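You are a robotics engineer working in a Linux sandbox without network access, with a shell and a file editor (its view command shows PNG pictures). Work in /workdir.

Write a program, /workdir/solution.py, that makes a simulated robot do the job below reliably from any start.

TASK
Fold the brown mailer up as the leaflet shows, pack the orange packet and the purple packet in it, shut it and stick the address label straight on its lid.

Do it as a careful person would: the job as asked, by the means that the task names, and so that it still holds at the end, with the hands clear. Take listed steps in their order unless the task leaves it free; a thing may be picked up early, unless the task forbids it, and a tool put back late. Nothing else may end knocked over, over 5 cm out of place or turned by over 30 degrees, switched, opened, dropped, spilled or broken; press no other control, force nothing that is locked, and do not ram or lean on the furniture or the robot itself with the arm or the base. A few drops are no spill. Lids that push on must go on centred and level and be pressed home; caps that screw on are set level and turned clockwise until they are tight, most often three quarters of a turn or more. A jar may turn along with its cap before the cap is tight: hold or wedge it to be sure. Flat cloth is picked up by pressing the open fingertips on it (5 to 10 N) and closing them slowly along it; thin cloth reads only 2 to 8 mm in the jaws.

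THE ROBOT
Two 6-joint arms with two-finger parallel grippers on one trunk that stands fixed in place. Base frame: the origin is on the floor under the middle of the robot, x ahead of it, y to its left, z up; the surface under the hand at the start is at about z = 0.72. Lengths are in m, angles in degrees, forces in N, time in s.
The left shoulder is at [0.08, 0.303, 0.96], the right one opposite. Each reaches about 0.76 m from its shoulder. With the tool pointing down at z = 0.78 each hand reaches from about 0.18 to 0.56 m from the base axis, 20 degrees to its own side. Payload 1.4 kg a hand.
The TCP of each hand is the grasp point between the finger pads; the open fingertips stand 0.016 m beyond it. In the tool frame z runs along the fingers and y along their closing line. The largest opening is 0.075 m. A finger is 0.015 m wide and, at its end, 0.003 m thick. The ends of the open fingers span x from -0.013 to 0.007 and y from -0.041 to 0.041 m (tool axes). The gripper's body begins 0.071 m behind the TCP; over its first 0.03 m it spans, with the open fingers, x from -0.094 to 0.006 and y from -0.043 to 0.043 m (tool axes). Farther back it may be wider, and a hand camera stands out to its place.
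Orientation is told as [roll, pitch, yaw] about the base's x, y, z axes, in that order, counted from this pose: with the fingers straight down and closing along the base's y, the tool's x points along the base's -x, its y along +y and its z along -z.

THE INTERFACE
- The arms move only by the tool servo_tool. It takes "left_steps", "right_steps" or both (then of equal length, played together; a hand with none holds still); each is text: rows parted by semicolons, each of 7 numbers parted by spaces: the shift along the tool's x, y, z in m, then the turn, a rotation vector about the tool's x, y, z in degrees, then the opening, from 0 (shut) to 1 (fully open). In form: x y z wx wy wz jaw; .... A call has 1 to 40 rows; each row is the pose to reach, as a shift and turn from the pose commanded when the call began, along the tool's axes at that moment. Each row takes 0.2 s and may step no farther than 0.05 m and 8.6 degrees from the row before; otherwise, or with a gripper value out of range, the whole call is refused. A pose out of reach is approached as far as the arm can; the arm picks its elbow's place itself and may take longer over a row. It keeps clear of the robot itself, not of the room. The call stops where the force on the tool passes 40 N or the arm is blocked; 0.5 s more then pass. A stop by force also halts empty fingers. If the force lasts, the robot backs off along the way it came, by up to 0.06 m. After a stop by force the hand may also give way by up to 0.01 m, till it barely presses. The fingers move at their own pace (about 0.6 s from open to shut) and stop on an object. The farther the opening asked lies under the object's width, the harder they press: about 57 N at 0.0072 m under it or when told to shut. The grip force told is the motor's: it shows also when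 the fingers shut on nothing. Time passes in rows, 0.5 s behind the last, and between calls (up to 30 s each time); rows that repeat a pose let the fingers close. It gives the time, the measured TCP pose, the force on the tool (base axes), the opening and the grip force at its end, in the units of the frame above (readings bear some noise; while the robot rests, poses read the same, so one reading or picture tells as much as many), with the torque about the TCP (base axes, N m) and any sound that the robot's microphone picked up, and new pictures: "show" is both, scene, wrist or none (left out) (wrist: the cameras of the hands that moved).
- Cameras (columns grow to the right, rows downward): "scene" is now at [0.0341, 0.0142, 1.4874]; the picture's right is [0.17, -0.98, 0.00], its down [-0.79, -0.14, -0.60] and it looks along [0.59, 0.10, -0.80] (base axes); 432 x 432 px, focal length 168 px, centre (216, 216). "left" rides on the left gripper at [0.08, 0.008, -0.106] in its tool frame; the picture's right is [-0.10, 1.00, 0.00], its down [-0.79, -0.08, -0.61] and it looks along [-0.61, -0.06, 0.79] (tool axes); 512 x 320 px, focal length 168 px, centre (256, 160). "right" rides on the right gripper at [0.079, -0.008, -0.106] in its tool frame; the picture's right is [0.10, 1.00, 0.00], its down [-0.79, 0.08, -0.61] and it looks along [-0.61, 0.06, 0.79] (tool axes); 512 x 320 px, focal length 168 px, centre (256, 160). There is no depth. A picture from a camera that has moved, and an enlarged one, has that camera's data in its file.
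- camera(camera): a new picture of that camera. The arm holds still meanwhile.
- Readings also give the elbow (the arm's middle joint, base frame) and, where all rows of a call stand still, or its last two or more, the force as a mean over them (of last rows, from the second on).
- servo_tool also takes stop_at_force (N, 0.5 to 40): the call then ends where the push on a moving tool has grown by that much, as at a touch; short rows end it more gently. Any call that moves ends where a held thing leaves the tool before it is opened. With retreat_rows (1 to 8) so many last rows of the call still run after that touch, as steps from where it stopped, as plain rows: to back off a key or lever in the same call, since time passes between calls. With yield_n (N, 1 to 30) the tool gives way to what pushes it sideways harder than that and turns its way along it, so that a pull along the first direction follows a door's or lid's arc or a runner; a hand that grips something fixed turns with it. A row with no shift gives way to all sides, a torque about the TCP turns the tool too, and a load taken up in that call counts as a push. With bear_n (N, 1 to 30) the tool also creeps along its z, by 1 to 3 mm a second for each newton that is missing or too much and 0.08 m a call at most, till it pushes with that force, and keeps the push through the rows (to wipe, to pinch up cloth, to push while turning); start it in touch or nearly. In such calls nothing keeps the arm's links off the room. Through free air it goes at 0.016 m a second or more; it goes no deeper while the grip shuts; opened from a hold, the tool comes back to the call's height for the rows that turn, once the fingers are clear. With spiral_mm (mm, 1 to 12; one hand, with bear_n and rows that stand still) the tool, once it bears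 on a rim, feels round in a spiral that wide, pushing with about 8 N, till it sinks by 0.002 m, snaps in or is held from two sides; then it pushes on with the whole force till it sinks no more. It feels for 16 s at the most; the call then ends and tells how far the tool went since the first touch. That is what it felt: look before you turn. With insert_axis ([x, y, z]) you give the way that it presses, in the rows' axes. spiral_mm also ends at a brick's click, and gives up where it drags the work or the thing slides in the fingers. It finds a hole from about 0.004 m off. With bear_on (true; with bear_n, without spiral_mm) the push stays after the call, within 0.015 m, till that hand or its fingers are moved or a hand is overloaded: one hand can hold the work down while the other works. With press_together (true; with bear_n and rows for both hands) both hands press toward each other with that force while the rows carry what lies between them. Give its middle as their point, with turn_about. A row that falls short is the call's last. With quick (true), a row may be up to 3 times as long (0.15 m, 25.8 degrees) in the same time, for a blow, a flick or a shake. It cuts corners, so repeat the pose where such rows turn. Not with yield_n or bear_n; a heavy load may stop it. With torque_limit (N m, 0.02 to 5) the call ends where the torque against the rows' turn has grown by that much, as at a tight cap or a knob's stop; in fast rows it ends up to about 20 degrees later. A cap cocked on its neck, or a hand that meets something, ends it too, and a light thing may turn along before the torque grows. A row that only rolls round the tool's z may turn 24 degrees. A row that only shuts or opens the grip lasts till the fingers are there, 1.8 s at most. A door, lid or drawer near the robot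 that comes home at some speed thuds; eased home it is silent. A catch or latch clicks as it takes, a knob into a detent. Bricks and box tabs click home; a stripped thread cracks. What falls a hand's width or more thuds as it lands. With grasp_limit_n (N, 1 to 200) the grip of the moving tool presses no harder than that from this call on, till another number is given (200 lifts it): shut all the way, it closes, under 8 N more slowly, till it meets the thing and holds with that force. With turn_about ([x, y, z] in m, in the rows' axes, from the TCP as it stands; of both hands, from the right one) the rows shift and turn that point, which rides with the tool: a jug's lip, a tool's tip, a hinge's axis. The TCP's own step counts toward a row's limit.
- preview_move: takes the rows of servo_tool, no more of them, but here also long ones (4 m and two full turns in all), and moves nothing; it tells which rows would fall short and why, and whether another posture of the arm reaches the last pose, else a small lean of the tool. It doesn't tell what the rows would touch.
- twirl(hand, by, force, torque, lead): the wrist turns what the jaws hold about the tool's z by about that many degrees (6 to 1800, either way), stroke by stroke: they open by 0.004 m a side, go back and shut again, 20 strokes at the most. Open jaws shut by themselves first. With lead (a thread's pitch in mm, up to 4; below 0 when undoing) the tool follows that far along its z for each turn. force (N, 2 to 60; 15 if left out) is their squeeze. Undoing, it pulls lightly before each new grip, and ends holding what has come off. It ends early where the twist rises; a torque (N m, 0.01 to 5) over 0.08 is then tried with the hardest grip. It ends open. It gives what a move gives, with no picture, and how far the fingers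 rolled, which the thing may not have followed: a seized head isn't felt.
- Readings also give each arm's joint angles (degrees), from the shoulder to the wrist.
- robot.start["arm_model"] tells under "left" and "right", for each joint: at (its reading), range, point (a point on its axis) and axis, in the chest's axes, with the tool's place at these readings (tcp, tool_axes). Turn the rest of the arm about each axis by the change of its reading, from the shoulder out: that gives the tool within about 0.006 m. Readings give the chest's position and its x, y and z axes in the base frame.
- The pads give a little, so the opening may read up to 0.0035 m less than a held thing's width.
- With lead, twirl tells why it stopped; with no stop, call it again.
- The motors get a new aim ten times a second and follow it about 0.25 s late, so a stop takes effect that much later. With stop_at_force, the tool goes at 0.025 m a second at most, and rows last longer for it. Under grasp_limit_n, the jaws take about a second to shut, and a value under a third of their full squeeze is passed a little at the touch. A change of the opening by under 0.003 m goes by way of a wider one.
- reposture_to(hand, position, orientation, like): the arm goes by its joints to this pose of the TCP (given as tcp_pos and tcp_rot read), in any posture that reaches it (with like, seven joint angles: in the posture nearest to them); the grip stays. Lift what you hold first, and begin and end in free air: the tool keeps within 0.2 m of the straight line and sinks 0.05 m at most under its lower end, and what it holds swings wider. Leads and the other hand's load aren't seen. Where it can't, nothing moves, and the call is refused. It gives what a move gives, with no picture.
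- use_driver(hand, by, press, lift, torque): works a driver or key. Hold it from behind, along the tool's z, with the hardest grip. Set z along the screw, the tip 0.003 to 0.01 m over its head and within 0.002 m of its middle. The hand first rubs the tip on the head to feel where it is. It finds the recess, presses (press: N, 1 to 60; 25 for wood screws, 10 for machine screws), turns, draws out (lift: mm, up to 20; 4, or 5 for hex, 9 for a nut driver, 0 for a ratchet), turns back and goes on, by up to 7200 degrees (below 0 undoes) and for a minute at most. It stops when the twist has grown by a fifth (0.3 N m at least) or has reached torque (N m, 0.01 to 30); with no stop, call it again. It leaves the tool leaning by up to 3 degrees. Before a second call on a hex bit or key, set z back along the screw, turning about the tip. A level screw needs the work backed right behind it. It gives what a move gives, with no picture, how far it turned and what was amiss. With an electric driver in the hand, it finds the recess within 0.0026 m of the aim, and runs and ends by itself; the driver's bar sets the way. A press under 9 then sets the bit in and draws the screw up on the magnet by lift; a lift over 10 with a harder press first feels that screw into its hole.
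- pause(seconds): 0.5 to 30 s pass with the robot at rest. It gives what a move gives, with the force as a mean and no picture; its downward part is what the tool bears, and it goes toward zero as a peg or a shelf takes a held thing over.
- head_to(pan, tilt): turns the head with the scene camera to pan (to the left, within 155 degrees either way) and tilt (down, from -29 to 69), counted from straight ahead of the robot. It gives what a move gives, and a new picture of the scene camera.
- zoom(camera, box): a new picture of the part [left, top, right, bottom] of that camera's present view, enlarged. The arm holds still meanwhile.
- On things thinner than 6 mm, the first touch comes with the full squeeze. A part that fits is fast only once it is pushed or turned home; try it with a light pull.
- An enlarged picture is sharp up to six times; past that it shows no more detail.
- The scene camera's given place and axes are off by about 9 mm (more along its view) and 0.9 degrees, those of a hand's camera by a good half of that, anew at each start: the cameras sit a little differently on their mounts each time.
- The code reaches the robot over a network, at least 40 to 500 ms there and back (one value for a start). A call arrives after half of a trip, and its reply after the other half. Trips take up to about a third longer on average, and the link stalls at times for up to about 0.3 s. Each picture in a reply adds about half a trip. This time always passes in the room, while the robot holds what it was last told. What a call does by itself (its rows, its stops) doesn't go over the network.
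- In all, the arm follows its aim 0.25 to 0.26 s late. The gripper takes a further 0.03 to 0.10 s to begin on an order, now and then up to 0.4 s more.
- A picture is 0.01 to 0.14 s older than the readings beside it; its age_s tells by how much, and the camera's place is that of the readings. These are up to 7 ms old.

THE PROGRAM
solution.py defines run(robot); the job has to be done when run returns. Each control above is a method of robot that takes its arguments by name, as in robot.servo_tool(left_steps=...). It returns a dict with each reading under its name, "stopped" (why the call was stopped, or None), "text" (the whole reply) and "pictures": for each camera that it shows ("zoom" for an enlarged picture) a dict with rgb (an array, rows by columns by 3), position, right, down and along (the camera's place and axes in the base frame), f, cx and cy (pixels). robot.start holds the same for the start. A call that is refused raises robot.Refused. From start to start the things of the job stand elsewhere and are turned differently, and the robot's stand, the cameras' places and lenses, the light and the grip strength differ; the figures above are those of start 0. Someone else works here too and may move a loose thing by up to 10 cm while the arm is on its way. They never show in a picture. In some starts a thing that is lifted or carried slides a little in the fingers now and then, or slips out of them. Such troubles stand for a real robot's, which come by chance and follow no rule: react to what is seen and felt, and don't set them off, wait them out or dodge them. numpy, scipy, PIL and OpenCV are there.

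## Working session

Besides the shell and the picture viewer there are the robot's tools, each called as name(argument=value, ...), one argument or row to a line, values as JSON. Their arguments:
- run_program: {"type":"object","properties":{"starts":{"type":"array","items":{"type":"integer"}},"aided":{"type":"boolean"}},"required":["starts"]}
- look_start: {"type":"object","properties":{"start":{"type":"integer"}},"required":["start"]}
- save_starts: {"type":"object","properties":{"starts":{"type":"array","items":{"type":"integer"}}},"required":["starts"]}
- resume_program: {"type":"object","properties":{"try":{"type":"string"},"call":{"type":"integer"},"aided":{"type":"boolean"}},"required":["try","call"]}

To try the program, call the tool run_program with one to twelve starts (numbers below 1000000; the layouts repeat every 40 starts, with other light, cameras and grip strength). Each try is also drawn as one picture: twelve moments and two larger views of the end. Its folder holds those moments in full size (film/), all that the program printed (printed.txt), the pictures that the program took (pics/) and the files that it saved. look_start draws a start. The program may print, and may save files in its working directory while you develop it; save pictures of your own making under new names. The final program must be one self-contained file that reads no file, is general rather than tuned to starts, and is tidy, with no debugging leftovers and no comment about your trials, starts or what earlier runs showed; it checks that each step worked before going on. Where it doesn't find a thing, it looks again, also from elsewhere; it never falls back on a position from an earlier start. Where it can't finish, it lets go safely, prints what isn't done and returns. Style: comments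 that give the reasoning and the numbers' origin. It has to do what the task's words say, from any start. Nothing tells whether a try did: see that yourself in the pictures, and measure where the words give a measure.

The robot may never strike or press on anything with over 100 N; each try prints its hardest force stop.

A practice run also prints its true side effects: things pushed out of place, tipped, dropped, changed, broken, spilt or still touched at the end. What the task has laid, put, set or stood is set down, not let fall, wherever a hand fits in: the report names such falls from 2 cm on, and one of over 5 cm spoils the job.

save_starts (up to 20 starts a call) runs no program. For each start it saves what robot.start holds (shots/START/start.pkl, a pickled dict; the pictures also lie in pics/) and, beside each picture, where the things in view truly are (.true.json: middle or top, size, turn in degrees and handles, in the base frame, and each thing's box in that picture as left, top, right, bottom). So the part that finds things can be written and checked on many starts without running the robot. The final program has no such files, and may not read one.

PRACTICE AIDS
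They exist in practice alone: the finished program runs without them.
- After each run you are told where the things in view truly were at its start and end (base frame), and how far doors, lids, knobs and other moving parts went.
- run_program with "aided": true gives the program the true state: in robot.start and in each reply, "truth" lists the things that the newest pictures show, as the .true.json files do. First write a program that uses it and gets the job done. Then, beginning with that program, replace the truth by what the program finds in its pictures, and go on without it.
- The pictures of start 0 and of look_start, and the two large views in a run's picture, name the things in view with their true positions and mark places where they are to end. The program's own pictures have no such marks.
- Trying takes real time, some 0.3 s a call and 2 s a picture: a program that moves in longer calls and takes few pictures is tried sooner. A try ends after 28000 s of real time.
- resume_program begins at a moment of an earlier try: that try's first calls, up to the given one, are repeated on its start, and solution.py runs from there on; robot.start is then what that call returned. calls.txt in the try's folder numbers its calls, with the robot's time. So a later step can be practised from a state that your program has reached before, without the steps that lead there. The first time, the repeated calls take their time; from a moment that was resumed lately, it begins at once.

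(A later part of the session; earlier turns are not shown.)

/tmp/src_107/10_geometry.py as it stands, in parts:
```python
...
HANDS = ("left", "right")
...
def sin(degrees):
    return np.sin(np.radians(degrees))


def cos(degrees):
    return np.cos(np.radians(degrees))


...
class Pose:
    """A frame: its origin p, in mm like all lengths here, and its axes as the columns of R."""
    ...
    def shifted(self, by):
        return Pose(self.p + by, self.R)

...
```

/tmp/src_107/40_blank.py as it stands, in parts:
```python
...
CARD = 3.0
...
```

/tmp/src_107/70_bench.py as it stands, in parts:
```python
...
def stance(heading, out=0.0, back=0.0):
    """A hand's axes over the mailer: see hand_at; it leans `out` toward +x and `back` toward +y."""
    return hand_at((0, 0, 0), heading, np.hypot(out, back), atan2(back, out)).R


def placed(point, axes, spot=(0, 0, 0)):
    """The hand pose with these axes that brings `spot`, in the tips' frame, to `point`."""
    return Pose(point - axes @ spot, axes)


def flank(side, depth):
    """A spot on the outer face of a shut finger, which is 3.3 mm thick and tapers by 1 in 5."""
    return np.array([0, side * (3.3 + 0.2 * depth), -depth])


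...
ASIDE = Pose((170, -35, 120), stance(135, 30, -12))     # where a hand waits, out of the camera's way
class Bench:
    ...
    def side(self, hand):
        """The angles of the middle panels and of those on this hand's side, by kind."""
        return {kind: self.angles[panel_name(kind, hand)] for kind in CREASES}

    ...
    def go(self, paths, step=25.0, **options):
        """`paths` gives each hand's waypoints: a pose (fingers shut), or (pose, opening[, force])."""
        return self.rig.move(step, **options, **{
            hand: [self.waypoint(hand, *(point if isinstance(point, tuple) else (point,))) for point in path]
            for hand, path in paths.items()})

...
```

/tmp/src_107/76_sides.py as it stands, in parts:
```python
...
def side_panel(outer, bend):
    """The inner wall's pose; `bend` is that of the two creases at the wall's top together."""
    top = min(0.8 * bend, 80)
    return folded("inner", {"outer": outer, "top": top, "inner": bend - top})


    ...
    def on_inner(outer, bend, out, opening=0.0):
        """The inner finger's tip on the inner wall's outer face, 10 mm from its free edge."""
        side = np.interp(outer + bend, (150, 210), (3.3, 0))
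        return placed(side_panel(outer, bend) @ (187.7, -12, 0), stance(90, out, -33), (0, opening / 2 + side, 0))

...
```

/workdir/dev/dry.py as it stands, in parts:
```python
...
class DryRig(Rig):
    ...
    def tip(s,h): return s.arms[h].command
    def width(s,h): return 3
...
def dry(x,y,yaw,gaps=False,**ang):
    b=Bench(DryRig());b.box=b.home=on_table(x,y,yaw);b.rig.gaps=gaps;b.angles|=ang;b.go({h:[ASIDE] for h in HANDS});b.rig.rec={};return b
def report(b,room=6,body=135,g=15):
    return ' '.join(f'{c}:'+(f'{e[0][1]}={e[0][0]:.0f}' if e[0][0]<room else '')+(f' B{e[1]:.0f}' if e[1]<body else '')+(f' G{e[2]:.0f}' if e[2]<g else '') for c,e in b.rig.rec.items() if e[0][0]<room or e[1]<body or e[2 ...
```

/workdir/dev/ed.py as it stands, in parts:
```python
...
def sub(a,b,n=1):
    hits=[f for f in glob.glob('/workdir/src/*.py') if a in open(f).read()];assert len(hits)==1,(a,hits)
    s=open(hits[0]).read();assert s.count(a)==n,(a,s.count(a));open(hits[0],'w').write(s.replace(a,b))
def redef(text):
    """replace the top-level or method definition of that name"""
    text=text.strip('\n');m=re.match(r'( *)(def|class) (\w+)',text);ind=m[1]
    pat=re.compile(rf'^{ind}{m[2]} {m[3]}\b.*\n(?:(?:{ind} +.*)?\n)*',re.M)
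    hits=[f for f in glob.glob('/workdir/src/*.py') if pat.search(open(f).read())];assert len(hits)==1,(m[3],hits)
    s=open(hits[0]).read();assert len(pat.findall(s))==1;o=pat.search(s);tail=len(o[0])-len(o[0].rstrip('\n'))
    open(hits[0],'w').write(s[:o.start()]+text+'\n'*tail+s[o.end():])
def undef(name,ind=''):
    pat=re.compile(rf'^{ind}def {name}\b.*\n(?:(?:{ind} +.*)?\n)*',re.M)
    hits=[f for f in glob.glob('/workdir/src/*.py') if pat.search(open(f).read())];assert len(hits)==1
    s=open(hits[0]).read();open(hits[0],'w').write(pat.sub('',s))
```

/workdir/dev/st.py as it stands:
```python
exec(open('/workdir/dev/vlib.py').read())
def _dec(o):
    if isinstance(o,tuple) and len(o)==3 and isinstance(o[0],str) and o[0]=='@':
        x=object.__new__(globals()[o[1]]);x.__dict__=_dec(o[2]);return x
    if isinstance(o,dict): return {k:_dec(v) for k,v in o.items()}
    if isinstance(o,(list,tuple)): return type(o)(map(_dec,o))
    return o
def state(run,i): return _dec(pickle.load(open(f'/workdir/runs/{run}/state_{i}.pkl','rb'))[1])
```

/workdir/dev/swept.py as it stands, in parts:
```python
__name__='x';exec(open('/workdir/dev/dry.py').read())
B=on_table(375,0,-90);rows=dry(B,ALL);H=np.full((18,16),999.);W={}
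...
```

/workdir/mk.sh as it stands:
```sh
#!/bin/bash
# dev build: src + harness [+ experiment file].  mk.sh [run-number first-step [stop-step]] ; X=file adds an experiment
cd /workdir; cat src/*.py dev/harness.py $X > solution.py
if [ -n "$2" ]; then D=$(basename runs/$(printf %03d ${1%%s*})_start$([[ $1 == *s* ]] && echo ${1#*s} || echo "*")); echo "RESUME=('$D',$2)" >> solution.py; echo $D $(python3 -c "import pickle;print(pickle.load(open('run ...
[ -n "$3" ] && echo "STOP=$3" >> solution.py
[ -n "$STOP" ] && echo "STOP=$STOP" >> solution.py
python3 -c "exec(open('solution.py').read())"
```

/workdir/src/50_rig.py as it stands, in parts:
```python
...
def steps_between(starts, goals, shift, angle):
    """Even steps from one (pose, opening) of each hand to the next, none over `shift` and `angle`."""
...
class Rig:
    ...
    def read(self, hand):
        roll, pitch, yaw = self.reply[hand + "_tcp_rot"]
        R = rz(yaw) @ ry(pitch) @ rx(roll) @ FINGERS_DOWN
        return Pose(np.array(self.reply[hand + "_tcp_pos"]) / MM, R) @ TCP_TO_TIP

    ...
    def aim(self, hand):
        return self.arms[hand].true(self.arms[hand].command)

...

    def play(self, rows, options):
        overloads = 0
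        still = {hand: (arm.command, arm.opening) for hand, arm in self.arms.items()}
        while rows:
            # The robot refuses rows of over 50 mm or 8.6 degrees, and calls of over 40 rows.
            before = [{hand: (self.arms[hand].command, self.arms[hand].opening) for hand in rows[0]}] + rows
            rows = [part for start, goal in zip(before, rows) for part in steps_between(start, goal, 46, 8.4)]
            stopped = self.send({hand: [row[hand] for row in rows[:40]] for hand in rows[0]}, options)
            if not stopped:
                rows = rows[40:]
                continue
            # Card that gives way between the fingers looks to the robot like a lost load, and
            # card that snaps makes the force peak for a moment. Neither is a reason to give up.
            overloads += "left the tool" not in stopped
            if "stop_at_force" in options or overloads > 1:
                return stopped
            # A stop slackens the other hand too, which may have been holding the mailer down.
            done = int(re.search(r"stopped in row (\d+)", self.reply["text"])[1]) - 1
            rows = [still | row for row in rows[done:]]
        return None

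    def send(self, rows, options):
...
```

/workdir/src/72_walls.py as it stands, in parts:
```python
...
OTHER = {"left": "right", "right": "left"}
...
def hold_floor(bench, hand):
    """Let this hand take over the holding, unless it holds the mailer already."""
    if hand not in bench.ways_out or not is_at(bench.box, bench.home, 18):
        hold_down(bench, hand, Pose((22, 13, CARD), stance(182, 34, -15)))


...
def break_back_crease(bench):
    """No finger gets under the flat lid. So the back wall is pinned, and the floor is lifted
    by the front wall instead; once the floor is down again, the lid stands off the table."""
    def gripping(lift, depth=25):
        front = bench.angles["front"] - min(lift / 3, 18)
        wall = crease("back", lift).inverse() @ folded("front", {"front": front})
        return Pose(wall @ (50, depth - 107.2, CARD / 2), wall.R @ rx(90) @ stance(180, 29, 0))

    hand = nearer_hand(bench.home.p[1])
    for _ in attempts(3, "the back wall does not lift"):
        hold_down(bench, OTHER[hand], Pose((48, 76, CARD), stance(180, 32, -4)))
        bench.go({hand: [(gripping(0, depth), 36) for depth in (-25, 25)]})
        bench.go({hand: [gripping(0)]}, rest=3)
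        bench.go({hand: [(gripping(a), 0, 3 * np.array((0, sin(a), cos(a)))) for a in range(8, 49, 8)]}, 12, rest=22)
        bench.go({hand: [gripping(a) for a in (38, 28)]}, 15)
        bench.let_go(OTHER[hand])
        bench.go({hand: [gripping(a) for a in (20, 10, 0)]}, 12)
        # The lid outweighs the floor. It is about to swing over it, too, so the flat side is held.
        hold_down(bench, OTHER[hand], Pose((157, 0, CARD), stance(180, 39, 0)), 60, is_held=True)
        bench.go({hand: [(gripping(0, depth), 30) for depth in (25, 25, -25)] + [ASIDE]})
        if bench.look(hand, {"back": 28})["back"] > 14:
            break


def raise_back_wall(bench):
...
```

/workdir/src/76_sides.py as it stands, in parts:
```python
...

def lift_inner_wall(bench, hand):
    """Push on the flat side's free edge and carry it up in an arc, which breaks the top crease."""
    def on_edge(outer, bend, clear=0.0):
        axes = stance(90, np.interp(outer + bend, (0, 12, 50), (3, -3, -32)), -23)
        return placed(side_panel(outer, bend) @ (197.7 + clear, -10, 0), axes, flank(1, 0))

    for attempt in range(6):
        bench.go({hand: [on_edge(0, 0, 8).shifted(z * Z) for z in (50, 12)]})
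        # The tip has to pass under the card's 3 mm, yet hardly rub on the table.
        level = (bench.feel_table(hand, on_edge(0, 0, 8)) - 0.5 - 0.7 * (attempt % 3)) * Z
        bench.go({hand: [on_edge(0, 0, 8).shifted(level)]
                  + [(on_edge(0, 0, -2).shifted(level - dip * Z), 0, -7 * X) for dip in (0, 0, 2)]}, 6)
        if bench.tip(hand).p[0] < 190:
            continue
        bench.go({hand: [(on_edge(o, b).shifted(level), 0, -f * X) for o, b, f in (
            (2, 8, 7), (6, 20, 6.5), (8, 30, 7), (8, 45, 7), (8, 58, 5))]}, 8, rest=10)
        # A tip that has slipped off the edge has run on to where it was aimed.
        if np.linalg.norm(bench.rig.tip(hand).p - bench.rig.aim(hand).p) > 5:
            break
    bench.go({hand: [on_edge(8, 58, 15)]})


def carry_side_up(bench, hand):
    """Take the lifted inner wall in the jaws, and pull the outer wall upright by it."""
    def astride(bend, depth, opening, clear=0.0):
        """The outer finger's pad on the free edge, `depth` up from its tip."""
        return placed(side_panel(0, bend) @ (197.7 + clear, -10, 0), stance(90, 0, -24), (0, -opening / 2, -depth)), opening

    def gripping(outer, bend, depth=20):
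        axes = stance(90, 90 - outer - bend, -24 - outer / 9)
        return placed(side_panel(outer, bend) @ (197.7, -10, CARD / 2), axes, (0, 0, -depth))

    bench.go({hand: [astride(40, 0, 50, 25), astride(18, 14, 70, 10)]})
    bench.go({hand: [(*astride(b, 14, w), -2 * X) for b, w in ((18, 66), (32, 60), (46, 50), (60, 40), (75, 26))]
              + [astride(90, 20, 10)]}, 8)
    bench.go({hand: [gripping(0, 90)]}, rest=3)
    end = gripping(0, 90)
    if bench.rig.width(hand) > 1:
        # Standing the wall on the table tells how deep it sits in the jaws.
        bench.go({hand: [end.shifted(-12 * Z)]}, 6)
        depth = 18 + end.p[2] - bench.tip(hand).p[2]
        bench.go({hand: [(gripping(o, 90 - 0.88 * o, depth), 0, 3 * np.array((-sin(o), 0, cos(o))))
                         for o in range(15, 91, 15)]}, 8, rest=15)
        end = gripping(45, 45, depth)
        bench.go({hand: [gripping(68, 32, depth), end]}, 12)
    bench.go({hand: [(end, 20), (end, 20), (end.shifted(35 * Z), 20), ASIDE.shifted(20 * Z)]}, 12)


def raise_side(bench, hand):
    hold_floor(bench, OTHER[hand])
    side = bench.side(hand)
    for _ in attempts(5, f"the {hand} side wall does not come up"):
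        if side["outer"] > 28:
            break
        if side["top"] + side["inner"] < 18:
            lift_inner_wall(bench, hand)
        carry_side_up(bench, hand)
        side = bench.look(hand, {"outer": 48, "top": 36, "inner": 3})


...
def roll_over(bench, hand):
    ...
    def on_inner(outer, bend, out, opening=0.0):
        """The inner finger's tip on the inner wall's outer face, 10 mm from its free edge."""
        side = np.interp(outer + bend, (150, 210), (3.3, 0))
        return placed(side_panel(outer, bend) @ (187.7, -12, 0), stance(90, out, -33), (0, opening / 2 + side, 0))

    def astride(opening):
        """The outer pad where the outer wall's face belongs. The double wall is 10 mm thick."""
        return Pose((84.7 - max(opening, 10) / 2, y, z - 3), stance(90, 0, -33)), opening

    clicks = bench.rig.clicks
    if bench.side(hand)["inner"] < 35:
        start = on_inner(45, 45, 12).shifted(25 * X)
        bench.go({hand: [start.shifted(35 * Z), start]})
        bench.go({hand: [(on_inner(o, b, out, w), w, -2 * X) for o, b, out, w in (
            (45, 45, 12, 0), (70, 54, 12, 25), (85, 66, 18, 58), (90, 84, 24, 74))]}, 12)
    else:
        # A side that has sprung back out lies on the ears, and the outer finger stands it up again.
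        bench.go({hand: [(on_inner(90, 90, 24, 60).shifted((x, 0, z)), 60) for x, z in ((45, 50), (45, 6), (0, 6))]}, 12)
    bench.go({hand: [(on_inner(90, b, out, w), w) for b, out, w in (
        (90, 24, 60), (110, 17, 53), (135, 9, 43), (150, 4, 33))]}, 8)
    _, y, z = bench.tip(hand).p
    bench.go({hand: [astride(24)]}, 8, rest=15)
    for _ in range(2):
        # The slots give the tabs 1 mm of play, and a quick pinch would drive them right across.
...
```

View /tmp/m.png

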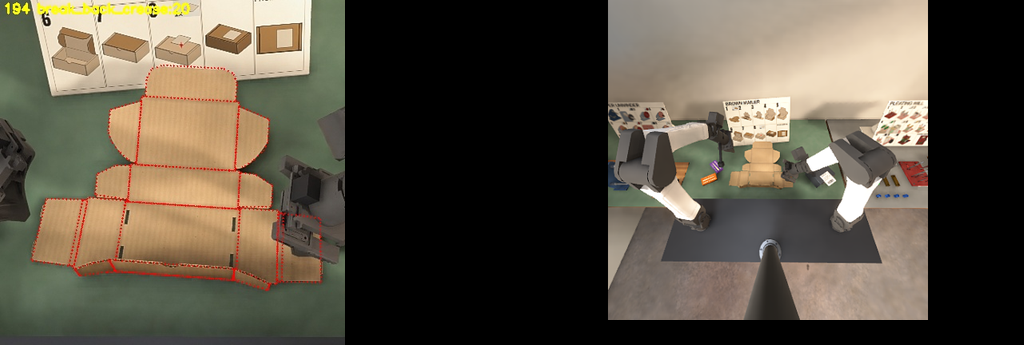

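```bash
cd /workdir && grep -n "feel_table" src/*; cat dev/ed.py; cat src/80_packets.py src/85_lid.py src/88_label.py
```

```text
src/70_bench.py:113:    def feel_table(self, hand, pose):
src/76_sides.py:18:        level = (bench.feel_table(hand, on_edge(0, 0, 8)) - 0.5 - 0.7 * (attempt % 3)) * Z
import glob,re
def sub(a,b,n=1):
    hits=[f for f in glob.glob('/workdir/src/*.py') if a in open(f).read()];assert len(hits)==1,(a,hits)
    s=open(hits[0]).read();assert s.count(a)==n,(a,s.count(a));open(hits[0],'w').write(s.replace(a,b))
def redef(text):
    """replace the top-level or method definition of that name"""
    text=text.strip('\n');m=re.match(r'( *)(def|class) (\w+)',text);ind=m[1]
    pat=re.compile(rf'^{ind}{m[2]} {m[3]}\b.*\n(?:(?:{ind} +.*)?\n)*',re.M)
    hits=[f for f in glob.glob('/workdir/src/*.py') if pat.search(open(f).read())];assert len(hits)==1,(m[3],hits)
    s=open(hits[0]).read();assert len(pat.findall(s))==1;o=pat.search(s);tail=len(o[0])-len(o[0].rstrip('\n'))
    open(hits[0],'w').write(s[:o.start()]+text+'\n'*tail+s[o.end():])
def undef(name,ind=''):
    pat=re.compile(rf'^{ind}def {name}\b.*\n(?:(?:{ind} +.*)?\n)*',re.M)
    hits=[f for f in glob.glob('/workdir/src/*.py') if pat.search(open(f).read())];assert len(hits)==1
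    s=open(hits[0]).read();open(hits[0],'w').write(pat.sub('',s))
# ----------------------------------------------------------------- packets

GENTLE_GRIP_N = 6                   # the full squeeze crushes a packet


def reach_room(hand, tip):
    """Like joint_room, but an elbow that is nearly straight has only millimetres left."""
    return min(joint_room(hand, tip), inverse(hand, tip)[2] - JOINT_LOW[2] - 13)


def packet_grip(bench, packet):
    """The hand, and its pose in the packet's frame, that suit both the pick and the mailer best."""
    options = []
    for hand, frame, lean in product(HANDS, (packet, packet @ Pose(R=rz(180))), range(15, 31, 5)):
        grip = hand_at((-8, 0, 5), 0, lean, 180)
        laid = bench.box @ Pose(R=rz(90 - 90 * SIDE[hand]))
        room = min(reach_room(hand, pose @ grip) for pose in (frame, frame.shifted(60 * Z), laid))
        options.append((min(room, 25) - abs(lean - 22) / 10, hand, frame, grip))
    return max(options, key=lambda option: option[0])


def carry_in(bench, hand, frame, grip, layer):
    """Take the packet at `frame` and lay it in the tray. The hand comes in from the front, under the wings."""
    def packet_at(x, y, z):
        return bench.box @ Pose((-x * SIDE[hand], y, z), rx(9) @ rz(90 - 90 * SIDE[hand]))

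    def holding(x, y, z):
        return packet_at(x, y, z) @ grip

    rig, pick, level = bench.rig, frame @ grip, CARD + layer * PACKET[2] + 3
    rig.move(15, **{hand: pick})
    rig.move(rest=5, grasp_limit_n=GENTLE_GRIP_N, **{hand: (pick, 0)})
    if abs(rig.width(hand) - PACKET[1]) > 6:
        rig.move(15, **{hand: [(pick, FULL_OPENING), pick.shifted(70 * Z)]})
    else:
        # It is carried low, so that it would not fall far. The wrist cannot roll through a yaw of 180.
        lifted, waiting = frame.shifted(32 * Z), packet_at(200, -60, 32)
        halfway = Pose((lifted.p + waiting.p) / 2, rz((lifted.yaw + waiting.yaw) / 2))
        rig.move(20, **{hand: [pose @ grip for pose in (lifted, halfway, waiting)]})
        bench.has_moved()
        beside, ahead, high, low = holding(165, -60, 75), holding(-4, -60, 75), holding(-4, -14, 70), holding(-4, 0, level)
        rig.move(20, **{hand: [holding(175, -60, 32), beside]})
        if rig.width(hand) > PACKET[1] - 6:
            rig.move(20, **{hand: [ahead, high]})
            rig.move(10, rest=2, **{hand: [holding(-4, -4, level + 12), low]})
            rig.move(rest=2, **{hand: (low, 56)})
            rig.move(12, **{hand: [holding(-4, -3, level + 20), (high, 10), ahead, beside]})
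    rig.move(grasp_limit_n=200, **{hand: (rig.aim(hand).shifted(30 * Z), FULL_OPENING)})
    rig.park(hand)


def is_packed(bench, colour, layer):
    """Whether the packet's top shows against the card, and well within the walls."""
    picture = bench.rig.close_up(bench.box.p, 110)
    packet, contrast = match_outline(picture, coloured(picture, colour, 1), PACKET_SHAPE, (CARD + (layer + 1) * PACKET[2],),
                                     (0, 0), (45, 35), 1.5, range(0, 180, 5), bench.box)
    return contrast > 0.17 and (abs(outline_at(bench.box.inverse() @ packet, PACKET_SHAPE)) < (78, 54)).all()


def pack(bench, colour, layer):
    rig = bench.rig
    rig.park(*HANDS)
    for _ in attempts(7, f"the {colour} packet does not go in"):
        packet = find_packet(rig, colour)
        room, hand, frame, grip = packet_grip(bench, packet)
        if room < 4:
            slide_packet(rig, packet, packet.p + 80 * unit(bench.box @ (-250, 0, 0) - packet.p))
            continue
        rig.move(35, **{hand: ((frame @ grip).shifted(70 * Z), FULL_OPENING)})
        # From above it, the hand's own camera tells whether the packet is still there.
        picture = rig.hand_picture(hand)
        frame, contrast = match_outline(picture, coloured(picture, colour), PACKET_SHAPE, (0, PACKET[2]), frame.p, (15, 15), 1,
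                                        frame.yaw + np.arange(-9, 10, 1.5))
        if contrast < 0.6:
            rig.park(hand)
            continue
        carry_in(bench, hand, frame, grip, layer)
        bench.look()
        if is_packed(bench, colour, layer):
            return


# ----------------------------------------------------------------- the lid

SIDE_VIEW = Pose((160, -35, 205), stance(150, 28, -12))


def fence_in(bench, hand):
    """Stand the open fingers behind the back wall, the lower one on the table: the packed tray
    cannot be held down any more, and this keeps it from being pushed away."""
    stand = placed((48, 57, 0), stance(90, 45, 7), (6, -35 - 3.3, 0))
    hold_down(bench, hand, stand, 70, [stand.shifted((115, 16, 30)), stand.shifted((0, 12, 10))])


def crease_lid(bench, hand, lid):
    """Break the tuck flap's crease and the lid's, in one grip on the flap."""
    def gripping(angle, tuck=0.0, depth=30):
        flap = folded("tuck", lid | {"lid": angle, "tuck": tuck})
        return Pose(flap @ (0, 257.7 - depth, CARD / 2), flap.R @ rx(-90) @ stance(180, 34, 0))

    up = lid["lid"]
    bench.go({hand: [(gripping(up, 0, -15).shifted((80, -70, 0)), 40), (gripping(up, 0, -15).shifted(30 * X), 40), (gripping(up), 40)]})
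    bench.go({hand: [gripping(up)]}, rest=3)
    bench.go({hand: [(gripping(5, a).shifted(3 * Y), 0, (0, 2, -4)) for a in range(11, 72, 15)]}, 8, rest=20)
    bench.go({hand: [(gripping(a, 74 - a).shifted(3 * Y), 0, (0, 1, -4)) for a in range(15, 66, 10)]}, 10, rest=25)
    bench.go({hand: [(gripping(a, 74 - a).shifted(3 * Y), 0, (0, 1, -1)) for a in (55, 45, 36)]}, 12)
    bench.go({hand: [(gripping(36, 38, depth).shifted(3 * Y), 24) for depth in (30, 30, -14)]}, 15)


def fold_tuck(bench, hand, lid):
    """Push the flap's edge toward the lid's hinge: that bends the flap without shutting the lid."""
    def on_edge(angle, tuck, push=0.0, clear=0.0):
        edge = folded("tuck", lid | {"lid": angle, "tuck": tuck}) @ (-12, 257.7 + clear, 0)
        way = unit(folded("back", lid) @ (-12, 107.2, 0) - edge)
        lean = min(20, 252 - lid["back"] - angle - tuck)
        return placed(edge, rx(-lean) @ stance(180, 34, 0), flank(-1, 9)), 0, push * (way - 0.2 * Z)

    start = on_edge(lid["lid"], lid["tuck"], clear=14)[0]
    bench.go({hand: [start.shifted((60, -25, 35)), start.shifted((0, -12, 15)), start]}, 15)
    for tuck in np.linspace(lid["tuck"], 120, 7)[1:]:
        bench.follow(hand, [on_edge(np.interp(tuck, (lid["tuck"], 70), (lid["lid"], 46)), tuck, 7)])
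    bench.rig.wait(SETTING_S)
    end = on_edge(42, 55, clear=10)[0]
    bench.go({hand: [on_edge(44, tuck) for tuck in (105, 85, 70)] + [end, end.shifted(50 * Z)]}, 12)


def shut_lid(bench, hand, lid):
    """The front fingertip steers the flap in behind the front wall while the rear one lowers the lid."""
    def fingers(y, z, opening, lean, push=0.0, down=0.0):
        pose = placed((-12, y + hinge, z), rx(lean) @ stance(180, 30, 0), (6, opening / 2, 0))
        return pose, opening, np.array((0, push, -down))

    hinge = 54.7 * cos(lid["back"]) - 2
    bench.go({hand: [fingers(-36, 175, 46, 0), fingers(-36, 145, 46, 0)]})
    for w in ((-38, 119, 46, 0, 2, 3), (-37, 101, 46, 8, 3, 5), (-36, 80, 46, 16, 4, 5), (-38, 70, 46, 19, 4, 5), (-42, 62, 46, 20, 3, 5)):
        bench.follow(hand, [fingers(*w)])
    for w in ((-62, 67, 62, 10, 0, 4), (-78, 64, 72, 5, 0, 4), (-86, 57, 72, 0, 0, 6), (-86, 57, 72, 0, 0, 12)):
        bench.go({hand: [fingers(*w)]}, 7, rest=3)
    bench.rig.wait(SETTING_S)
    bench.go({hand: [fingers(-86, 58, 72, 0), fingers(-86, 120, 72, 0)]}, 10)


def shut_mailer(bench, hand="right"):
    def measure(lid, tuck):
        """From above, the lid's angles hardly show, so the hand looks at them from the side."""
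        here, opening = bench.tip(hand), bench.rig.arms[hand].opening
        bench.go({hand: [(Pose((*here.p[:2], max(here.p[2] + 15, 175)), here.R), opening), (SIDE_VIEW, opening)]})
        bench.look(hand, {"lid": lid, "tuck": tuck}, camera=hand)
        bench.has_moved()
        return bench.side(hand)

    fence_in(bench, OTHER[hand])
    lid = bench.side(hand)
    for _ in attempts(3, "the lid does not fold"):
        crease_lid(bench, hand, lid)
        lid = measure(36, 26)
        if lid["lid"] > 20 and lid["tuck"] > 12:
            break
    for _ in attempts(6, "the lid does not stay shut"):
        if lid["tuck"] < 55:
            fold_tuck(bench, hand, lid)
            lid = measure(36, 70)
        else:
            shut_lid(bench, hand, lid)
            lid = measure(92, 86)
        if lid["back"] + lid["lid"] > 172:
            break
    bench.let_go(OTHER[hand])
    for side in HANDS:
        bench.lock(side, {"front": 88, "back": 89, "lid": 92, "tuck": 86, "wing": 92})


# --------------------------------------------------------------- the label
# Its frame stands on the table under its middle; it is fed out toward -y.

LID_HEIGHT = 55.5
LABEL_PLACE = Pose((18, 1, 0))      # on the lid, a little right of its middle, as in the leaflet
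LABEL_PITCH = 50                    # flatter than this, the gripper's body would meet the table
LABEL_BITE = 14                     # how much of the label lies between the pads


def holding_label(frame, grip, y, z, opening=0.0, pitch=LABEL_PITCH, depth=0.0):
    """The waypoint that has the lower pad at (0, y, z) of `frame`, `depth` from its tip, and the label
    pointing along +y and `pitch` degrees down. `grip` is the hand's pose in the label's frame."""
    return frame @ Pose((0, y, z), rx(-pitch)) @ grip.shifted((0, 35 - LABEL_BITE + depth, opening / 2)), opening


def label_grip(hand, label):
    """Fingers one above the other, turned aside in the label's plane if the robot's stand is in the way."""
    def grip(swing):
        return Pose((0, LABEL_BITE - 35, 0), rz(swing) @ rx(-90) @ rz(90 - 90 * SIDE[hand]))

    def merit(swing):
        poses = [holding_label(label, grip(swing), y, FEEDER_HEIGHT + z)[0] for y, z in ((-50, -10), (-15, 5), (0, 85))]
        # The corners of the gripper's body, of its camera and of the wrist have to stay beyond x = 130.
        nearest = min((pose @ [(-94, 0, -122), (100, 0, -148), (-44, 0, -205)])[:, 0].min() for pose in poses)
        return min(*(reach_room(hand, pose) for pose in poses), (nearest - 130) / 2, 14) - abs(swing) / 8

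    return grip(max(range(-30, 31, 10), key=merit))


def take_label(rig, hand, label):
    """The label's free end stands 21 mm out from the feeder. The lower finger bends it up, so that
    the hand can grip it from above, and the hand peels the rest off the backing."""
    def under_edge(angle, opening, back=0.0, up=0.0):
        return holding_label(label, grip, -14 - 21 * cos(angle) - back, FEEDER_HEIGHT + 21 * sin(angle) + up, opening, depth=LABEL_BITE)

    for _ in attempts(4, "the label does not stay where it was seen"):
        label = find_label(rig, label)
        grip = label_grip(hand, label)
        rig.move(25, **{hand: under_edge(0, 36, 22, 60)})
        picture = rig.hand_picture(hand)
        _, contrast = match_outline(picture, white(picture), LABEL_SHAPE, (FEEDER_HEIGHT,), label.p, (8, 8), 0.7,
                                    label.yaw + np.arange(-5, 6))
        if contrast > 0.5:
            break
        rig.park(hand)
    rig.move(20, **{hand: under_edge(0, 36, 22)})
    rig.settle(hand, *under_edge(0, 36, 4))
    rig.move(6, **{hand: [under_edge(angle, 36) for angle in (0, 25, LABEL_PITCH)]})
    rig.move(6, rest=3, **{hand: under_edge(LABEL_PITCH, 0)})
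    rig.move(5, **{hand: [under_edge(LABEL_PITCH, 0, -y, z) for y, z in ((5, 15), (12, 30), (15, 50), (15, 80))]})
    return grip


def see_label(rig, plane, height=0.0):
    """The label's pose in a plane, near that plane's origin, or None."""
    picture = rig.close_up(plane @ (0, 0, height), 130)
    pose, contrast = match_outline(picture, white(picture), LABEL_SHAPE, (height,), (0, 0), (35, 35), 0.7, range(-30, 31), plane)
    return pose if contrast > 0.6 else None


def lay_label(bench, hand, grip):
    """The label hangs straight on from the pads, 56 mm of it. Its far edge is set on the lid first,
    and the rest laid down from there. The other hand presses that end on and then holds the
    mailer, which weighs less than it takes to peel the lower finger off the glue."""
    def holding(y, z, *more):
        return holding_label(bench.box @ LABEL_PLACE, grip, y, LID_HEIGHT + z, *more)

    rig, helper = bench.rig, OTHER[hand]
    middle = bench.mirrored(helper, LABEL_PLACE).p + LID_HEIGHT * Z
    far_end, behind = Pose(middle + 21 * Y, stance(180, 24, 4)), Pose(middle + (10, 43, 0), stance(150, 48, 23))
    rig.move(20, **{hand: holding(-4, 60)})
    for y, z in ((-4, 42), (-14, 27), (-19, 14), (-21, 7)):
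        rig.settle(hand, *holding(y, z))
    bench.go({helper: [(far_end.shifted(by), 8) for by in ((100, 10, 60), (0, 0, 40), (0, 0, 12))]})
    bench.go({helper: [(far_end, 8)] + [(far_end.shifted(-2 * Z), 8, -6 * Z)] * 4 + [(far_end.shifted(10 * Z), 8)]}, 5)
    hold_down(bench, helper, behind, way=[behind.shifted(25 * Z)], is_held=True, force=7)
    rig.move(6, **{hand: [holding(-23, 5, opening, pitch) for pitch, opening in ((60, 10), (75, 20), (85, 20))]
                   + [holding(-52, 8, 24, 85), holding(-62, 20, 24, 80)]})
    rig.move(20, **{hand: holding(-75, 70, 24, 65)})
    rig.park(hand)
    bench.let_go(helper)


def press_label(bench, hand, label):
    """Dab it down all over; wiping would drag the mailer along."""
    spots = [bench.mirrored(hand, label @ Pose((0, y, LID_HEIGHT))).p for y in (0, 10, 20, 29, -10, -20, -29)]
    for opening in (8, 42):
        poses = [Pose(spot, stance(90, 0, -20)) for spot in spots]
        bench.go({hand: [(poses[0].shifted(30 * Z), opening)]})
        bench.has_moved()
        bench.go({hand: [(pose.shifted(z * Z), opening, -force * Z) for pose in poses
                         for z, force in ((7, 0), (0, 5), (0, 5), (7, 0))]}, 8)
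    bench.go({hand: [poses[0].shifted(60 * Z)]})


def stick_label(bench):
    rig, held = bench.rig, None
    rig.park(*HANDS)
    label = find_label(rig)
    hand = nearer_hand(label.p[1])
    # The wrist only rolls far enough if the mailer's front is turned toward that shoulder.
    bench.home = on_table(max(400, bench.table.edge + 75), 25 * SIDE[hand], -90 - 26 * SIDE[hand])
    for _ in attempts(4, "the label does not go on"):
        bench.look()
        square_up(bench, 16)
        rig.park(*HANDS)
        # A label that was held and is not on the lid may still be on the finger.
        if not held:
            grip = take_label(rig, hand, label)
        # Held nearly level, the label shows the scene camera how it sits in the fingers.
        rig.move(20, **{hand: [holding_label(bench.box @ LABEL_PLACE, grip, -16, z, pitch=pitch)
                               for z, pitch in ((150, LABEL_PITCH), (90, 20))]})
        held = see_label(rig, rig.tip(hand) @ grip.inverse())
        if held:
            bench.look()
            lay_label(bench, hand, held.inverse() @ rig.tip(hand))
        rig.park(*HANDS)
        bench.look()
        stuck = see_label(rig, bench.box @ LABEL_PLACE, LID_HEIGHT + 2)
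        if stuck:
            break
    press_label(bench, hand, bench.box.inverse() @ stuck)
    rig.park(hand)
```

```bash
cd /workdir && cat > /tmp/e.py <<'E'
exec(open('dev/ed.py').read())
sub('''        overloads = 0
        still = {hand: (arm.command, arm.opening) for hand, arm in self.arms.items()}
        while rows:
            # The robot refuses rows of over 50 mm or 8.6 degrees, and calls of over 40 rows.
            before = [{hand: (self.arms[hand].command, self.arms[hand].opening) for hand in rows[0]}] + rows
''','''        overloads, still = 0, self.commands(HANDS)
        while rows:
            # The robot refuses rows of over 50 mm or 8.6 degrees, and calls of over 40 rows.
            before = [self.commands(rows[0])] + rows
''')
sub('''    def play(self, rows, options):
''','''    def commands(self, hands):
        return {hand: (self.arms[hand].command, self.arms[hand].opening) for hand in hands}

    def play(self, rows, options):
''')
sub('''            # A stop slackens the other hand too, which may have been holding the mailer down.
''','''            # A stop slackens the other hand too, which may have been holding the mailer down.
            # It has to bear on again slowly, or it would drag the mailer.
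''')
sub('''            rows = [still | row for row in rows[done:]]
''','''            rows = [still | row for row in rows[done:]]
            rows[:1] = steps_between(self.commands(HANDS), rows[0], 5, 2)
''')
undef('feel_table','    ')
sub("Pose((157, 0, CARD), stance(180, 39, 0)), 60, is_held=True)","Pose((174, 0, CARD), stance(90, 0, -12)), 30, is_held=True)")
redef('''
def lift_inner_wall(bench, hand):
    """Push on the flat side's free edge and carry it up in an arc. With 5 to 8 N that breaks the top
    crease; less would break the outer one, and more the inner one. Returns whether it has."""
    def on_edge(outer, bend, clear=0.0, force=0.0, up=0.0):
        axes = stance(90, np.interp(outer + bend, (0, 12, 50), (3, 2, -22)), -23)
        return placed(side_panel(outer, bend) @ (197.7 + clear, -10, 0) + (level + up) * Z, axes, flank(1, 0)), 0, -force * X

    level = 0.0
    for attempt in range(4):
        bench.go({hand: [on_edge(0, 0, 8, up=z) for z in (50, 7)]})
        bench.go({hand: [on_edge(0, 0, 8, up=-3 - level)]}, 2)
        level += bench.tip(hand).p[2] - on_edge(0, 0)[0].p[2] - 0.2 * attempt
        bench.go({hand: [on_edge(0, 0, 8)] + [on_edge(0, 0, -2, 7, up) for up in (0, 0, -2)]}, 6)
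        if bench.tip(hand).p[0] < 190:
            continue
        # At first the tip reaches no lower than the card, and would soon slip off it. After a short
        # lift the edge stays 2 mm above the table, and the tip gets a hold that lasts.
        bench.go({hand: [on_edge(1, 6, 0, 7), on_edge(1, 4, 0, 4), on_edge(1, 3, 0, 1), on_edge(1, 2, 5), on_edge(0, 0, 6, up=-1),
                         on_edge(0, 0, 5), on_edge(0, 0, -2, 7), on_edge(0, 0, -2, 7)]}, 5)
        bench.go({hand: [on_edge(o, b, 0, f) for o, b, f in ((2, 8, 7), (6, 20, 7), (8, 30, 7), (8, 45, 7), (8, 58, 5))]}, 8, rest=10)
        # A tip that has slipped off the edge has run on to where it was aimed.
        held = np.linalg.norm(bench.rig.tip(hand).p - bench.rig.aim(hand).p) > 5
        bench.go({hand: [on_edge(8, 58, 15)]})
        if held:
            return True
    bench.go({hand: [ASIDE]})
    return False
''')
redef('''
def carry_side_up(bench, hand):
    """Take the lifted inner wall in the jaws, and pull the outer wall upright by it."""
    def astride(bend, depth, opening, clear=0.0):
        """The outer finger's pad on the free edge, `depth` up from its tip."""
        return placed(side_panel(0, bend) @ (197.7 + clear, -10, 0), stance(90, 0, -24), (0, -opening / 2, -depth)), opening

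    def gripping(outer, bend, depth=23):
        axes = stance(90, 90 - outer - bend, np.interp(outer, (0, 45, 90), (-24, -31, -34)))
        return placed(side_panel(outer, bend) @ (197.7, -10, CARD / 2), axes, (0, 0, -depth))

    end = gripping(0, 90, 20)
    bench.go({hand: [astride(40, 0, 50, 25), astride(18, 14, 70, 10)]})
    bench.go({hand: [(*astride(b, 14, w), -2 * X) for b, w in ((18, 66), (32, 60), (46, 50), (60, 40), (75, 26))]
              + [astride(90, 20, 10)]}, 8)
    bench.go({hand: [end]}, rest=3)
    if bench.rig.width(hand) > 1:
        bench.go({hand: [(gripping(o, 90 - 0.88 * o), 0, 3 * np.array((-sin(o), 0, cos(o))))
                         for o in range(15, 91, 15)]}, 8, rest=15)
        end = gripping(45, 45)
        bench.go({hand: [gripping(68, 32), end]}, 12)
    bench.go({hand: [(end, 20), (end, 20), (end.shifted(35 * Z), 20), ASIDE.shifted(20 * Z)]}, 12)
''')
sub('''        if side["top"] + side["inner"] < 18:
            lift_inner_wall(bench, hand)
        carry_side_up(bench, hand)
''','''        if side["top"] + side["inner"] > 18 or lift_inner_wall(bench, hand):
            carry_side_up(bench, hand)
''')
sub('''    clicks = bench.rig.clicks
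    if bench.side(hand)["inner"] < 35:
        start = on_inner(45, 45, 12).shifted(25 * X)
        bench.go({hand: [start.shifted(35 * Z), start]})
        bench.go({hand: [(on_inner(o, b, out, w), w, -2 * X) for o, b, out, w in (
            (45, 45, 12, 0), (70, 54, 12, 25), (85, 66, 18, 58), (90, 84, 24, 74))]}, 12)
''','''    clicks, side = bench.rig.clicks, bench.side(hand)
    if side["outer"] + side["top"] + side["inner"] < 125:
        rest = min(side["outer"] - 2, 45)
        start = on_inner(rest, 90 - rest, 12).shifted(25 * X)
        bench.go({hand: [start.shifted(35 * Z), start]})
        bench.go({hand: [(on_inner(o, b, out, w), w, -2 * X) for o, b, out, w in (
            (rest, 90 - rest, 12, 0), (70, 54, 12, 25), (85, 66, 18, 58), (90, 84, 24, 74))]}, 12)
''')
sub('''        side = np.interp(outer + bend, (150, 210), (3.3, 0))
        return placed(side_panel(outer, bend) @ (187.7, -12, 0), stance(90, out, -33), (0, opening / 2 + side, 0))''','''        corner = np.interp(outer + bend, (150, 210), (3.3, 0))
        return placed(side_panel(outer, bend) @ (187.7, -12, 0), stance(90, out, -33), (0, opening / 2 + corner, 0))''')
E
python3 /tmp/e.py && cat > /tmp/d.py <<'E'
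exec(open('/workdir/dev/dry.py').read())
for x,y,yaw in ((324,71,-90),(382,30,-85),(382,-20,-95),(425,40,-85),(400,90,-85)):
    b=dry(x,y,yaw,True,front=88);break_back_crease(b);raise_back_wall(b);print(x,y,report(b,g=25))
for x,y in ((362,70),(372,0),(395,40)):
    b=dry(x,y,-90,True,front=88,back=88)
    for h in HANDS: hold_floor(b,OTHER[h]);lift_inner_wall(b,h);carry_side_up(b,h)
    print(x,y,report(b))
E
python3 /tmp/d.py
```

```text
324 71 break_back_crease: G16
382 30 break_back_crease: G16
382 -20 break_back_crease: G16
425 40 break_back_crease: G16
400 90 break_back_crease: G16
362 70 
372 0 
395 40 
```

```bash
cd /workdir; ./mk.sh; nproc
```

```text
2
```

run_program(
  starts=[57,61,73,43,45,46,47,50,51,52],
  aided=true,
)

```text
start 57: the program ran to its end; ended at 881 s after 383 calls; force stops 0; side effects: ord mailer is still touched; picture: runs/115_start57/film.png
truly, at the start (base frame, m): brown mailer middle [0.335, -0.021, 0.721], turned -108.0 degrees; orange packet middle [0.264, 0.206, 0.728], turned 83.0 degrees; brown mailer inside top [0.338, -0.022, 0.723], turned -108.0 degrees; purple packet middle [0.362, 0.287, 0.728], turned -130.0 degrees; address label middle [0.292, -0.333, 0.795], turned -57.0 degrees; brown mailer right outer wall middle [0.301, -0.127, 0.721], turned to -0.0 degrees (shut 90.0, open 0.0); brown mailer right wall top middle [0.291, -0.156, 0.721], turned to 0.0 degrees (shut 90.0, open 0.0); brown mailer right inner wall middle [0.282, -0.185, 0.721], turned to 0.0 degrees (shut 90.0, open 0.0); brown mailer right back ear middle [0.378, -0.143, 0.721], turned to 0.0 degrees (shut 90.0, open 0.0); brown mailer right front ear middle [0.228, -0.095, 0.721], turned to -0.0 degrees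 (shut 90.0, open 0.0); brown mailer left front ear middle [0.291, 0.101, 0.721], turned to -0.0 degrees (shut 90.0, open 0.0); brown mailer back wall middle [0.411, -0.045, 0.721], turned to -0.0 degrees (shut 90.0, open 0.0); brown mailer front wall middle [0.259, 0.003, 0.721], turned to 0.0 degrees (shut 90.0, open 0.0); label feeder middle [0.332, -0.306, 0.757], turned -57.0 degrees; brown mailer left wall top middle [0.378, 0.114, 0.721], turned to 0.0 degrees (shut 90.0, open 0.0); brown mailer left outer wall middle [0.368, 0.085, 0.721], turned to -0.0 degrees (shut 90.0, open 0.0)
truly, at the end (base frame, m): brown mailer middle [0.386, 0.064, 0.721], turned -90.0 degrees; orange packet middle [0.312, 0.382, 0.728], turned 108.0 degrees; brown mailer inside top [0.39, 0.064, 0.723], turned -90.0 degrees; purple packet middle [0.392, 0.358, 0.728], turned -128.0 degrees; address label middle [0.292, -0.333, 0.795], turned -57.0 degrees; brown mailer back wall middle [0.442, 0.064, 0.749], turned to 82.0 degrees (shut 90.0, open 0.0); brown mailer right back ear middle [0.419, -0.019, 0.751], turned to 83.5 degrees (shut 90.0, open 0.0); brown mailer right front ear middle [0.354, -0.016, 0.749], turned to 88.1 degrees (shut 90.0, open 0.0); brown mailer front wall middle [0.332, 0.064, 0.749], turned to 86.1 degrees (shut 90.0, open 0.0); brown mailer right outer wall middle [0.385, -0.047, 0.722], turned to 0.5 degrees (shut 90.0, open 0.0); brown mailer lid middle [0.453, 0.064, 0.826], turned to 0.5 degrees (shut 90.0, open 0.0); brown mailer left back ear middle [0.42, 0.146, 0.751], turned to 85.2 degrees (shut 90.0, open 0.0); brown mailer right wall top middle [0.385, -0.078, 0.722], turned to -0.2 degrees (shut 90.0, open 0.0); brown mailer left front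 ear middle [0.355, 0.144, 0.749], turned to 89.7 degrees (shut 90.0, open 0.0); brown mailer right lid wing middle [0.452, -0.028, 0.827], turned to 0.3 degrees (shut 90.0, open 0.0); brown mailer left inner wall middle [0.386, 0.153, 0.777], turned to 65.5 degrees (shut 90.0, open 0.0)
truly, parts that move: brown mailer right outer wall turns from 90 (shut) to 0 (open) degrees: -0 at the start, -0.1 to 4 on the way, 0.5 at the end; brown mailer right wall top turns from 90 (shut) to 0 (open) degrees: 0 at the start, -0.5 to 0 on the way, -0.2 at the end; brown mailer right inner wall turns from 90 (shut) to 0 (open) degrees: 0 at the start, 0 to 0.6 on the way, 0.2 at the end; brown mailer right back ear turns from 90 (shut) to 0 (open) degrees: 0 at the start, -16 to 149.9 on the way, 83.5 at the end; brown mailer right front ear turns from 90 (shut) to 0 (open) degrees: -0 at the start, -27.9 to 149.6 on the way, 88.1 at the end; brown mailer left front ear turns from 90 (shut) to 0 (open) degrees: -0 at the start, -27.9 to 155.8 on the way, 89.7 at the end; brown mailer back wall turns from 90 (shut) to 0 (open) degrees: -0 at the start, -0.1 to 143.5 on the way, 82 at the end; brown mailer front wall turns from 90 (shut) to 0 (open) degrees: 0 at the start, 0 to 146.7 on the way, 86.1 at the end

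start 61: the program ran to its end; ended at 852 s after 315 calls; force stops 0; side effects: ord mailer is still touched; picture: runs/115_start61/film.png
truly, at the start (base frame, m): brown mailer middle [0.485, 0.009, 0.721], turned -85.0 degrees; orange packet middle [0.417, 0.356, 0.728], turned 116.0 degrees; brown mailer inside top [0.489, 0.009, 0.723], turned -85.0 degrees; purple packet middle [0.666, 0.241, 0.728], turned -150.0 degrees; address label middle [0.463, -0.274, 0.795], turned -94.0 degrees; die spring middle [0.36, -0.584, 0.73], turned -90.0 degrees; brown mailer left front ear middle [0.398, 0.104, 0.721], turned to -0.0 degrees (shut 90.0, open 0.0); side guide middle [0.45, -0.56, 0.728], turned -90.0 degrees; die spring middle [0.36, -0.636, 0.73], turned -90.0 degrees; brown mailer left inner wall middle [0.47, 0.18, 0.721], turned to 0.0 degrees (shut 90.0, open 0.0); brown mailer left wall top middle [0.472, 0.15, 0.721], turned to 0.0 degrees (shut 90.0, open 0.0); brown mailer left outer wall middle [0.475, 0.12, 0.721], turned to -0.0 degrees (shut 90.0, open 0.0); brown mailer front wall middle [0.406, 0.002, 0.721], turned to 0.0 degrees (shut 90.0, open 0.0); side guide middle [0.45, -0.61, 0.728], turned -90.0 degrees; die spring middle [0.36, -0.688, 0.73], turned -90.0 degrees; label feeder middle [0.511, -0.277, 0.757], turned -94.0 degrees
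truly, at the end (base frame, m): brown mailer middle [0.379, 0.067, 0.721], turned -92.0 degrees; orange packet middle [0.417, 0.356, 0.728], turned 116.0 degrees; brown mailer inside top [0.383, 0.067, 0.723], turned -92.0 degrees; purple packet middle [0.666, 0.241, 0.728], turned -150.0 degrees; address label middle [0.463, -0.274, 0.795], turned -94.0 degrees; brown mailer back wall middle [0.436, 0.065, 0.749], turned to 82.0 degrees (shut 90.0, open 0.0); brown mailer right back ear middle [0.411, -0.017, 0.751], turned to 83.0 degrees (shut 90.0, open 0.0); brown mailer right front ear middle [0.346, -0.011, 0.749], turned to 91.9 degrees (shut 90.0, open 0.0); brown mailer front wall middle [0.325, 0.068, 0.749], turned to 86.1 degrees (shut 90.0, open 0.0); brown mailer right outer wall middle [0.376, -0.044, 0.722], turned to 0.4 degrees (shut 90.0, open 0.0); brown mailer lid middle [0.446, 0.065, 0.827], turned to 1.1 degrees (shut 90.0, open 0.0); brown mailer right wall top middle [0.376, -0.075, 0.722], turned to -0.3 degrees (shut 90.0, open 0.0); brown mailer left back ear middle [0.415, 0.149, 0.751], turned to 83.5 degrees (shut 90.0, open 0.0); brown mailer right lid wing middle [0.443, -0.027, 0.827], turned to 0.3 degrees (shut 90.0, open 0.0); brown mailer left front ear middle [0.35, 0.148, 0.749], turned to 89.3 degrees (shut 90.0, open 0.0); brown mailer left inner wall middle [0.382, 0.156, 0.777], turned to 65.8 degrees (shut 90.0, open 0.0)
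truly, parts that move: brown mailer left front ear turns from 90 (shut) to 0 (open) degrees: -0 at the start, -27.9 to 156.6 on the way, 89.3 at the end; brown mailer left inner wall turns from 90 (shut) to 0 (open) degrees: 0 at the start, -4 to 111.3 on the way, 65.8 at the end; brown mailer left wall top turns from 90 (shut) to 0 (open) degrees: 0 at the start, -0.3 to 89 on the way, 70.4 at the end; brown mailer left outer wall turns from 90 (shut) to 0 (open) degrees: -0 at the start, -0.1 to 90.7 on the way, 89.8 at the end; brown mailer front wall turns from 90 (shut) to 0 (open) degrees: 0 at the start, 0 to 146.8 on the way, 86.1 at the end; brown mailer left back ear turns from 90 (shut) to 0 (open) degrees: 0 at the start, -10.5 to 145.3 on the way, 83.5 at the end; brown mailer back wall turns from 90 (shut) to 0 (open) degrees: -0 at the start, -0.1 to 141.2 on the way, 82 at the end; brown mailer right front ear turns from 90 (shut) to 0 (open) degrees: -0 at the start, -27.9 to 155.5 on the way, 91.9 at the end

start 73: the program ran to its end; ended at 1118 s after 561 calls; force stops 0; side effects: ord mailer is still touched; picture: runs/115_start73/film.png
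truly, at the start (base frame, m): brown mailer middle [0.355, -0.185, 0.721], turned 34.0 degrees; orange packet middle [0.398, 0.129, 0.728], turned 166.0 degrees; brown mailer inside top [0.353, -0.182, 0.723], turned 34.0 degrees; purple packet middle [0.557, 0.116, 0.728], turned -31.0 degrees; address label middle [0.36, -0.419, 0.795], turned -95.0 degrees; axle cap middle [0.345, 0.484, 0.742], turned 81.0 degrees; paper bobbin middle [0.42, 0.56, 0.777], turned -118.0 degrees; pin cap middle [0.28, 0.485, 0.738], turned -47.0 degrees; bobbin cradle middle [0.365, 0.53, 0.73], turned -90.0 degrees; wooden hub middle [0.29, 0.565, 0.746], turned -118.0 degrees; brown mailer left outer wall middle [0.263, -0.247, 0.721], turned to -0.0 degrees (shut 90.0, open 0.0); brown mailer left front ear middle [0.314, -0.308, 0.721], turned to -0.0 degrees (shut 90.0, open 0.0); brown mailer left wall top middle [0.238, -0.264, 0.721], turned to 0.0 degrees (shut 90.0, open 0.0); brown mailer left inner wall middle [0.212, -0.281, 0.721], turned to 0.0 degrees (shut 90.0, open 0.0); brown mailer front wall middle [0.4, -0.252, 0.721], turned to 0.0 degrees (shut 90.0, open 0.0); brown mailer left back ear middle [0.226, -0.177, 0.721], turned to 0.0 degrees (shut 90.0, open 0.0)
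truly, at the end (base frame, m): brown mailer middle [0.372, 0.098, 0.721], turned -86.0 degrees; orange packet middle [0.379, 0.363, 0.728], turned -168.0 degrees; purple packet middle [0.628, 0.301, 0.728], turned -22.0 degrees; address label middle [0.36, -0.419, 0.795], turned -95.0 degrees; brown mailer back wall middle [0.428, 0.102, 0.749], turned to 81.8 degrees (shut 90.0, open 0.0); brown mailer right back ear middle [0.411, 0.017, 0.751], turned to 82.3 degrees (shut 90.0, open 0.0); brown mailer right front ear middle [0.345, 0.017, 0.749], turned to 92.7 degrees (shut 90.0, open 0.0); brown mailer front wall middle [0.317, 0.094, 0.749], turned to 85.5 degrees (shut 90.0, open 0.0); brown mailer right outer wall middle [0.379, -0.013, 0.722], turned to 0.2 degrees (shut 90.0, open 0.0); brown mailer lid middle [0.438, 0.102, 0.826], turned to 1.0 degrees (shut 90.0, open 0.0); brown mailer left back ear middle [0.399, 0.182, 0.751], turned to 85.4 degrees (shut 90.0, open 0.0); brown mailer left front ear middle [0.334, 0.175, 0.749], turned to 89.3 degrees (shut 90.0, open 0.0); brown mailer right wall top middle [0.382, -0.044, 0.722], turned to -0.3 degrees (shut 90.0, open 0.0); brown mailer right lid wing middle [0.445, 0.011, 0.827], turned to 0.2 degrees (shut 90.0, open 0.0); brown mailer left inner wall middle [0.365, 0.187, 0.777], turned to 65.9 degrees (shut 90.0, open 0.0); brown mailer left outer wall middle [0.364, 0.198, 0.743], turned to 51.9 degrees (shut 90.0, open 0.0)
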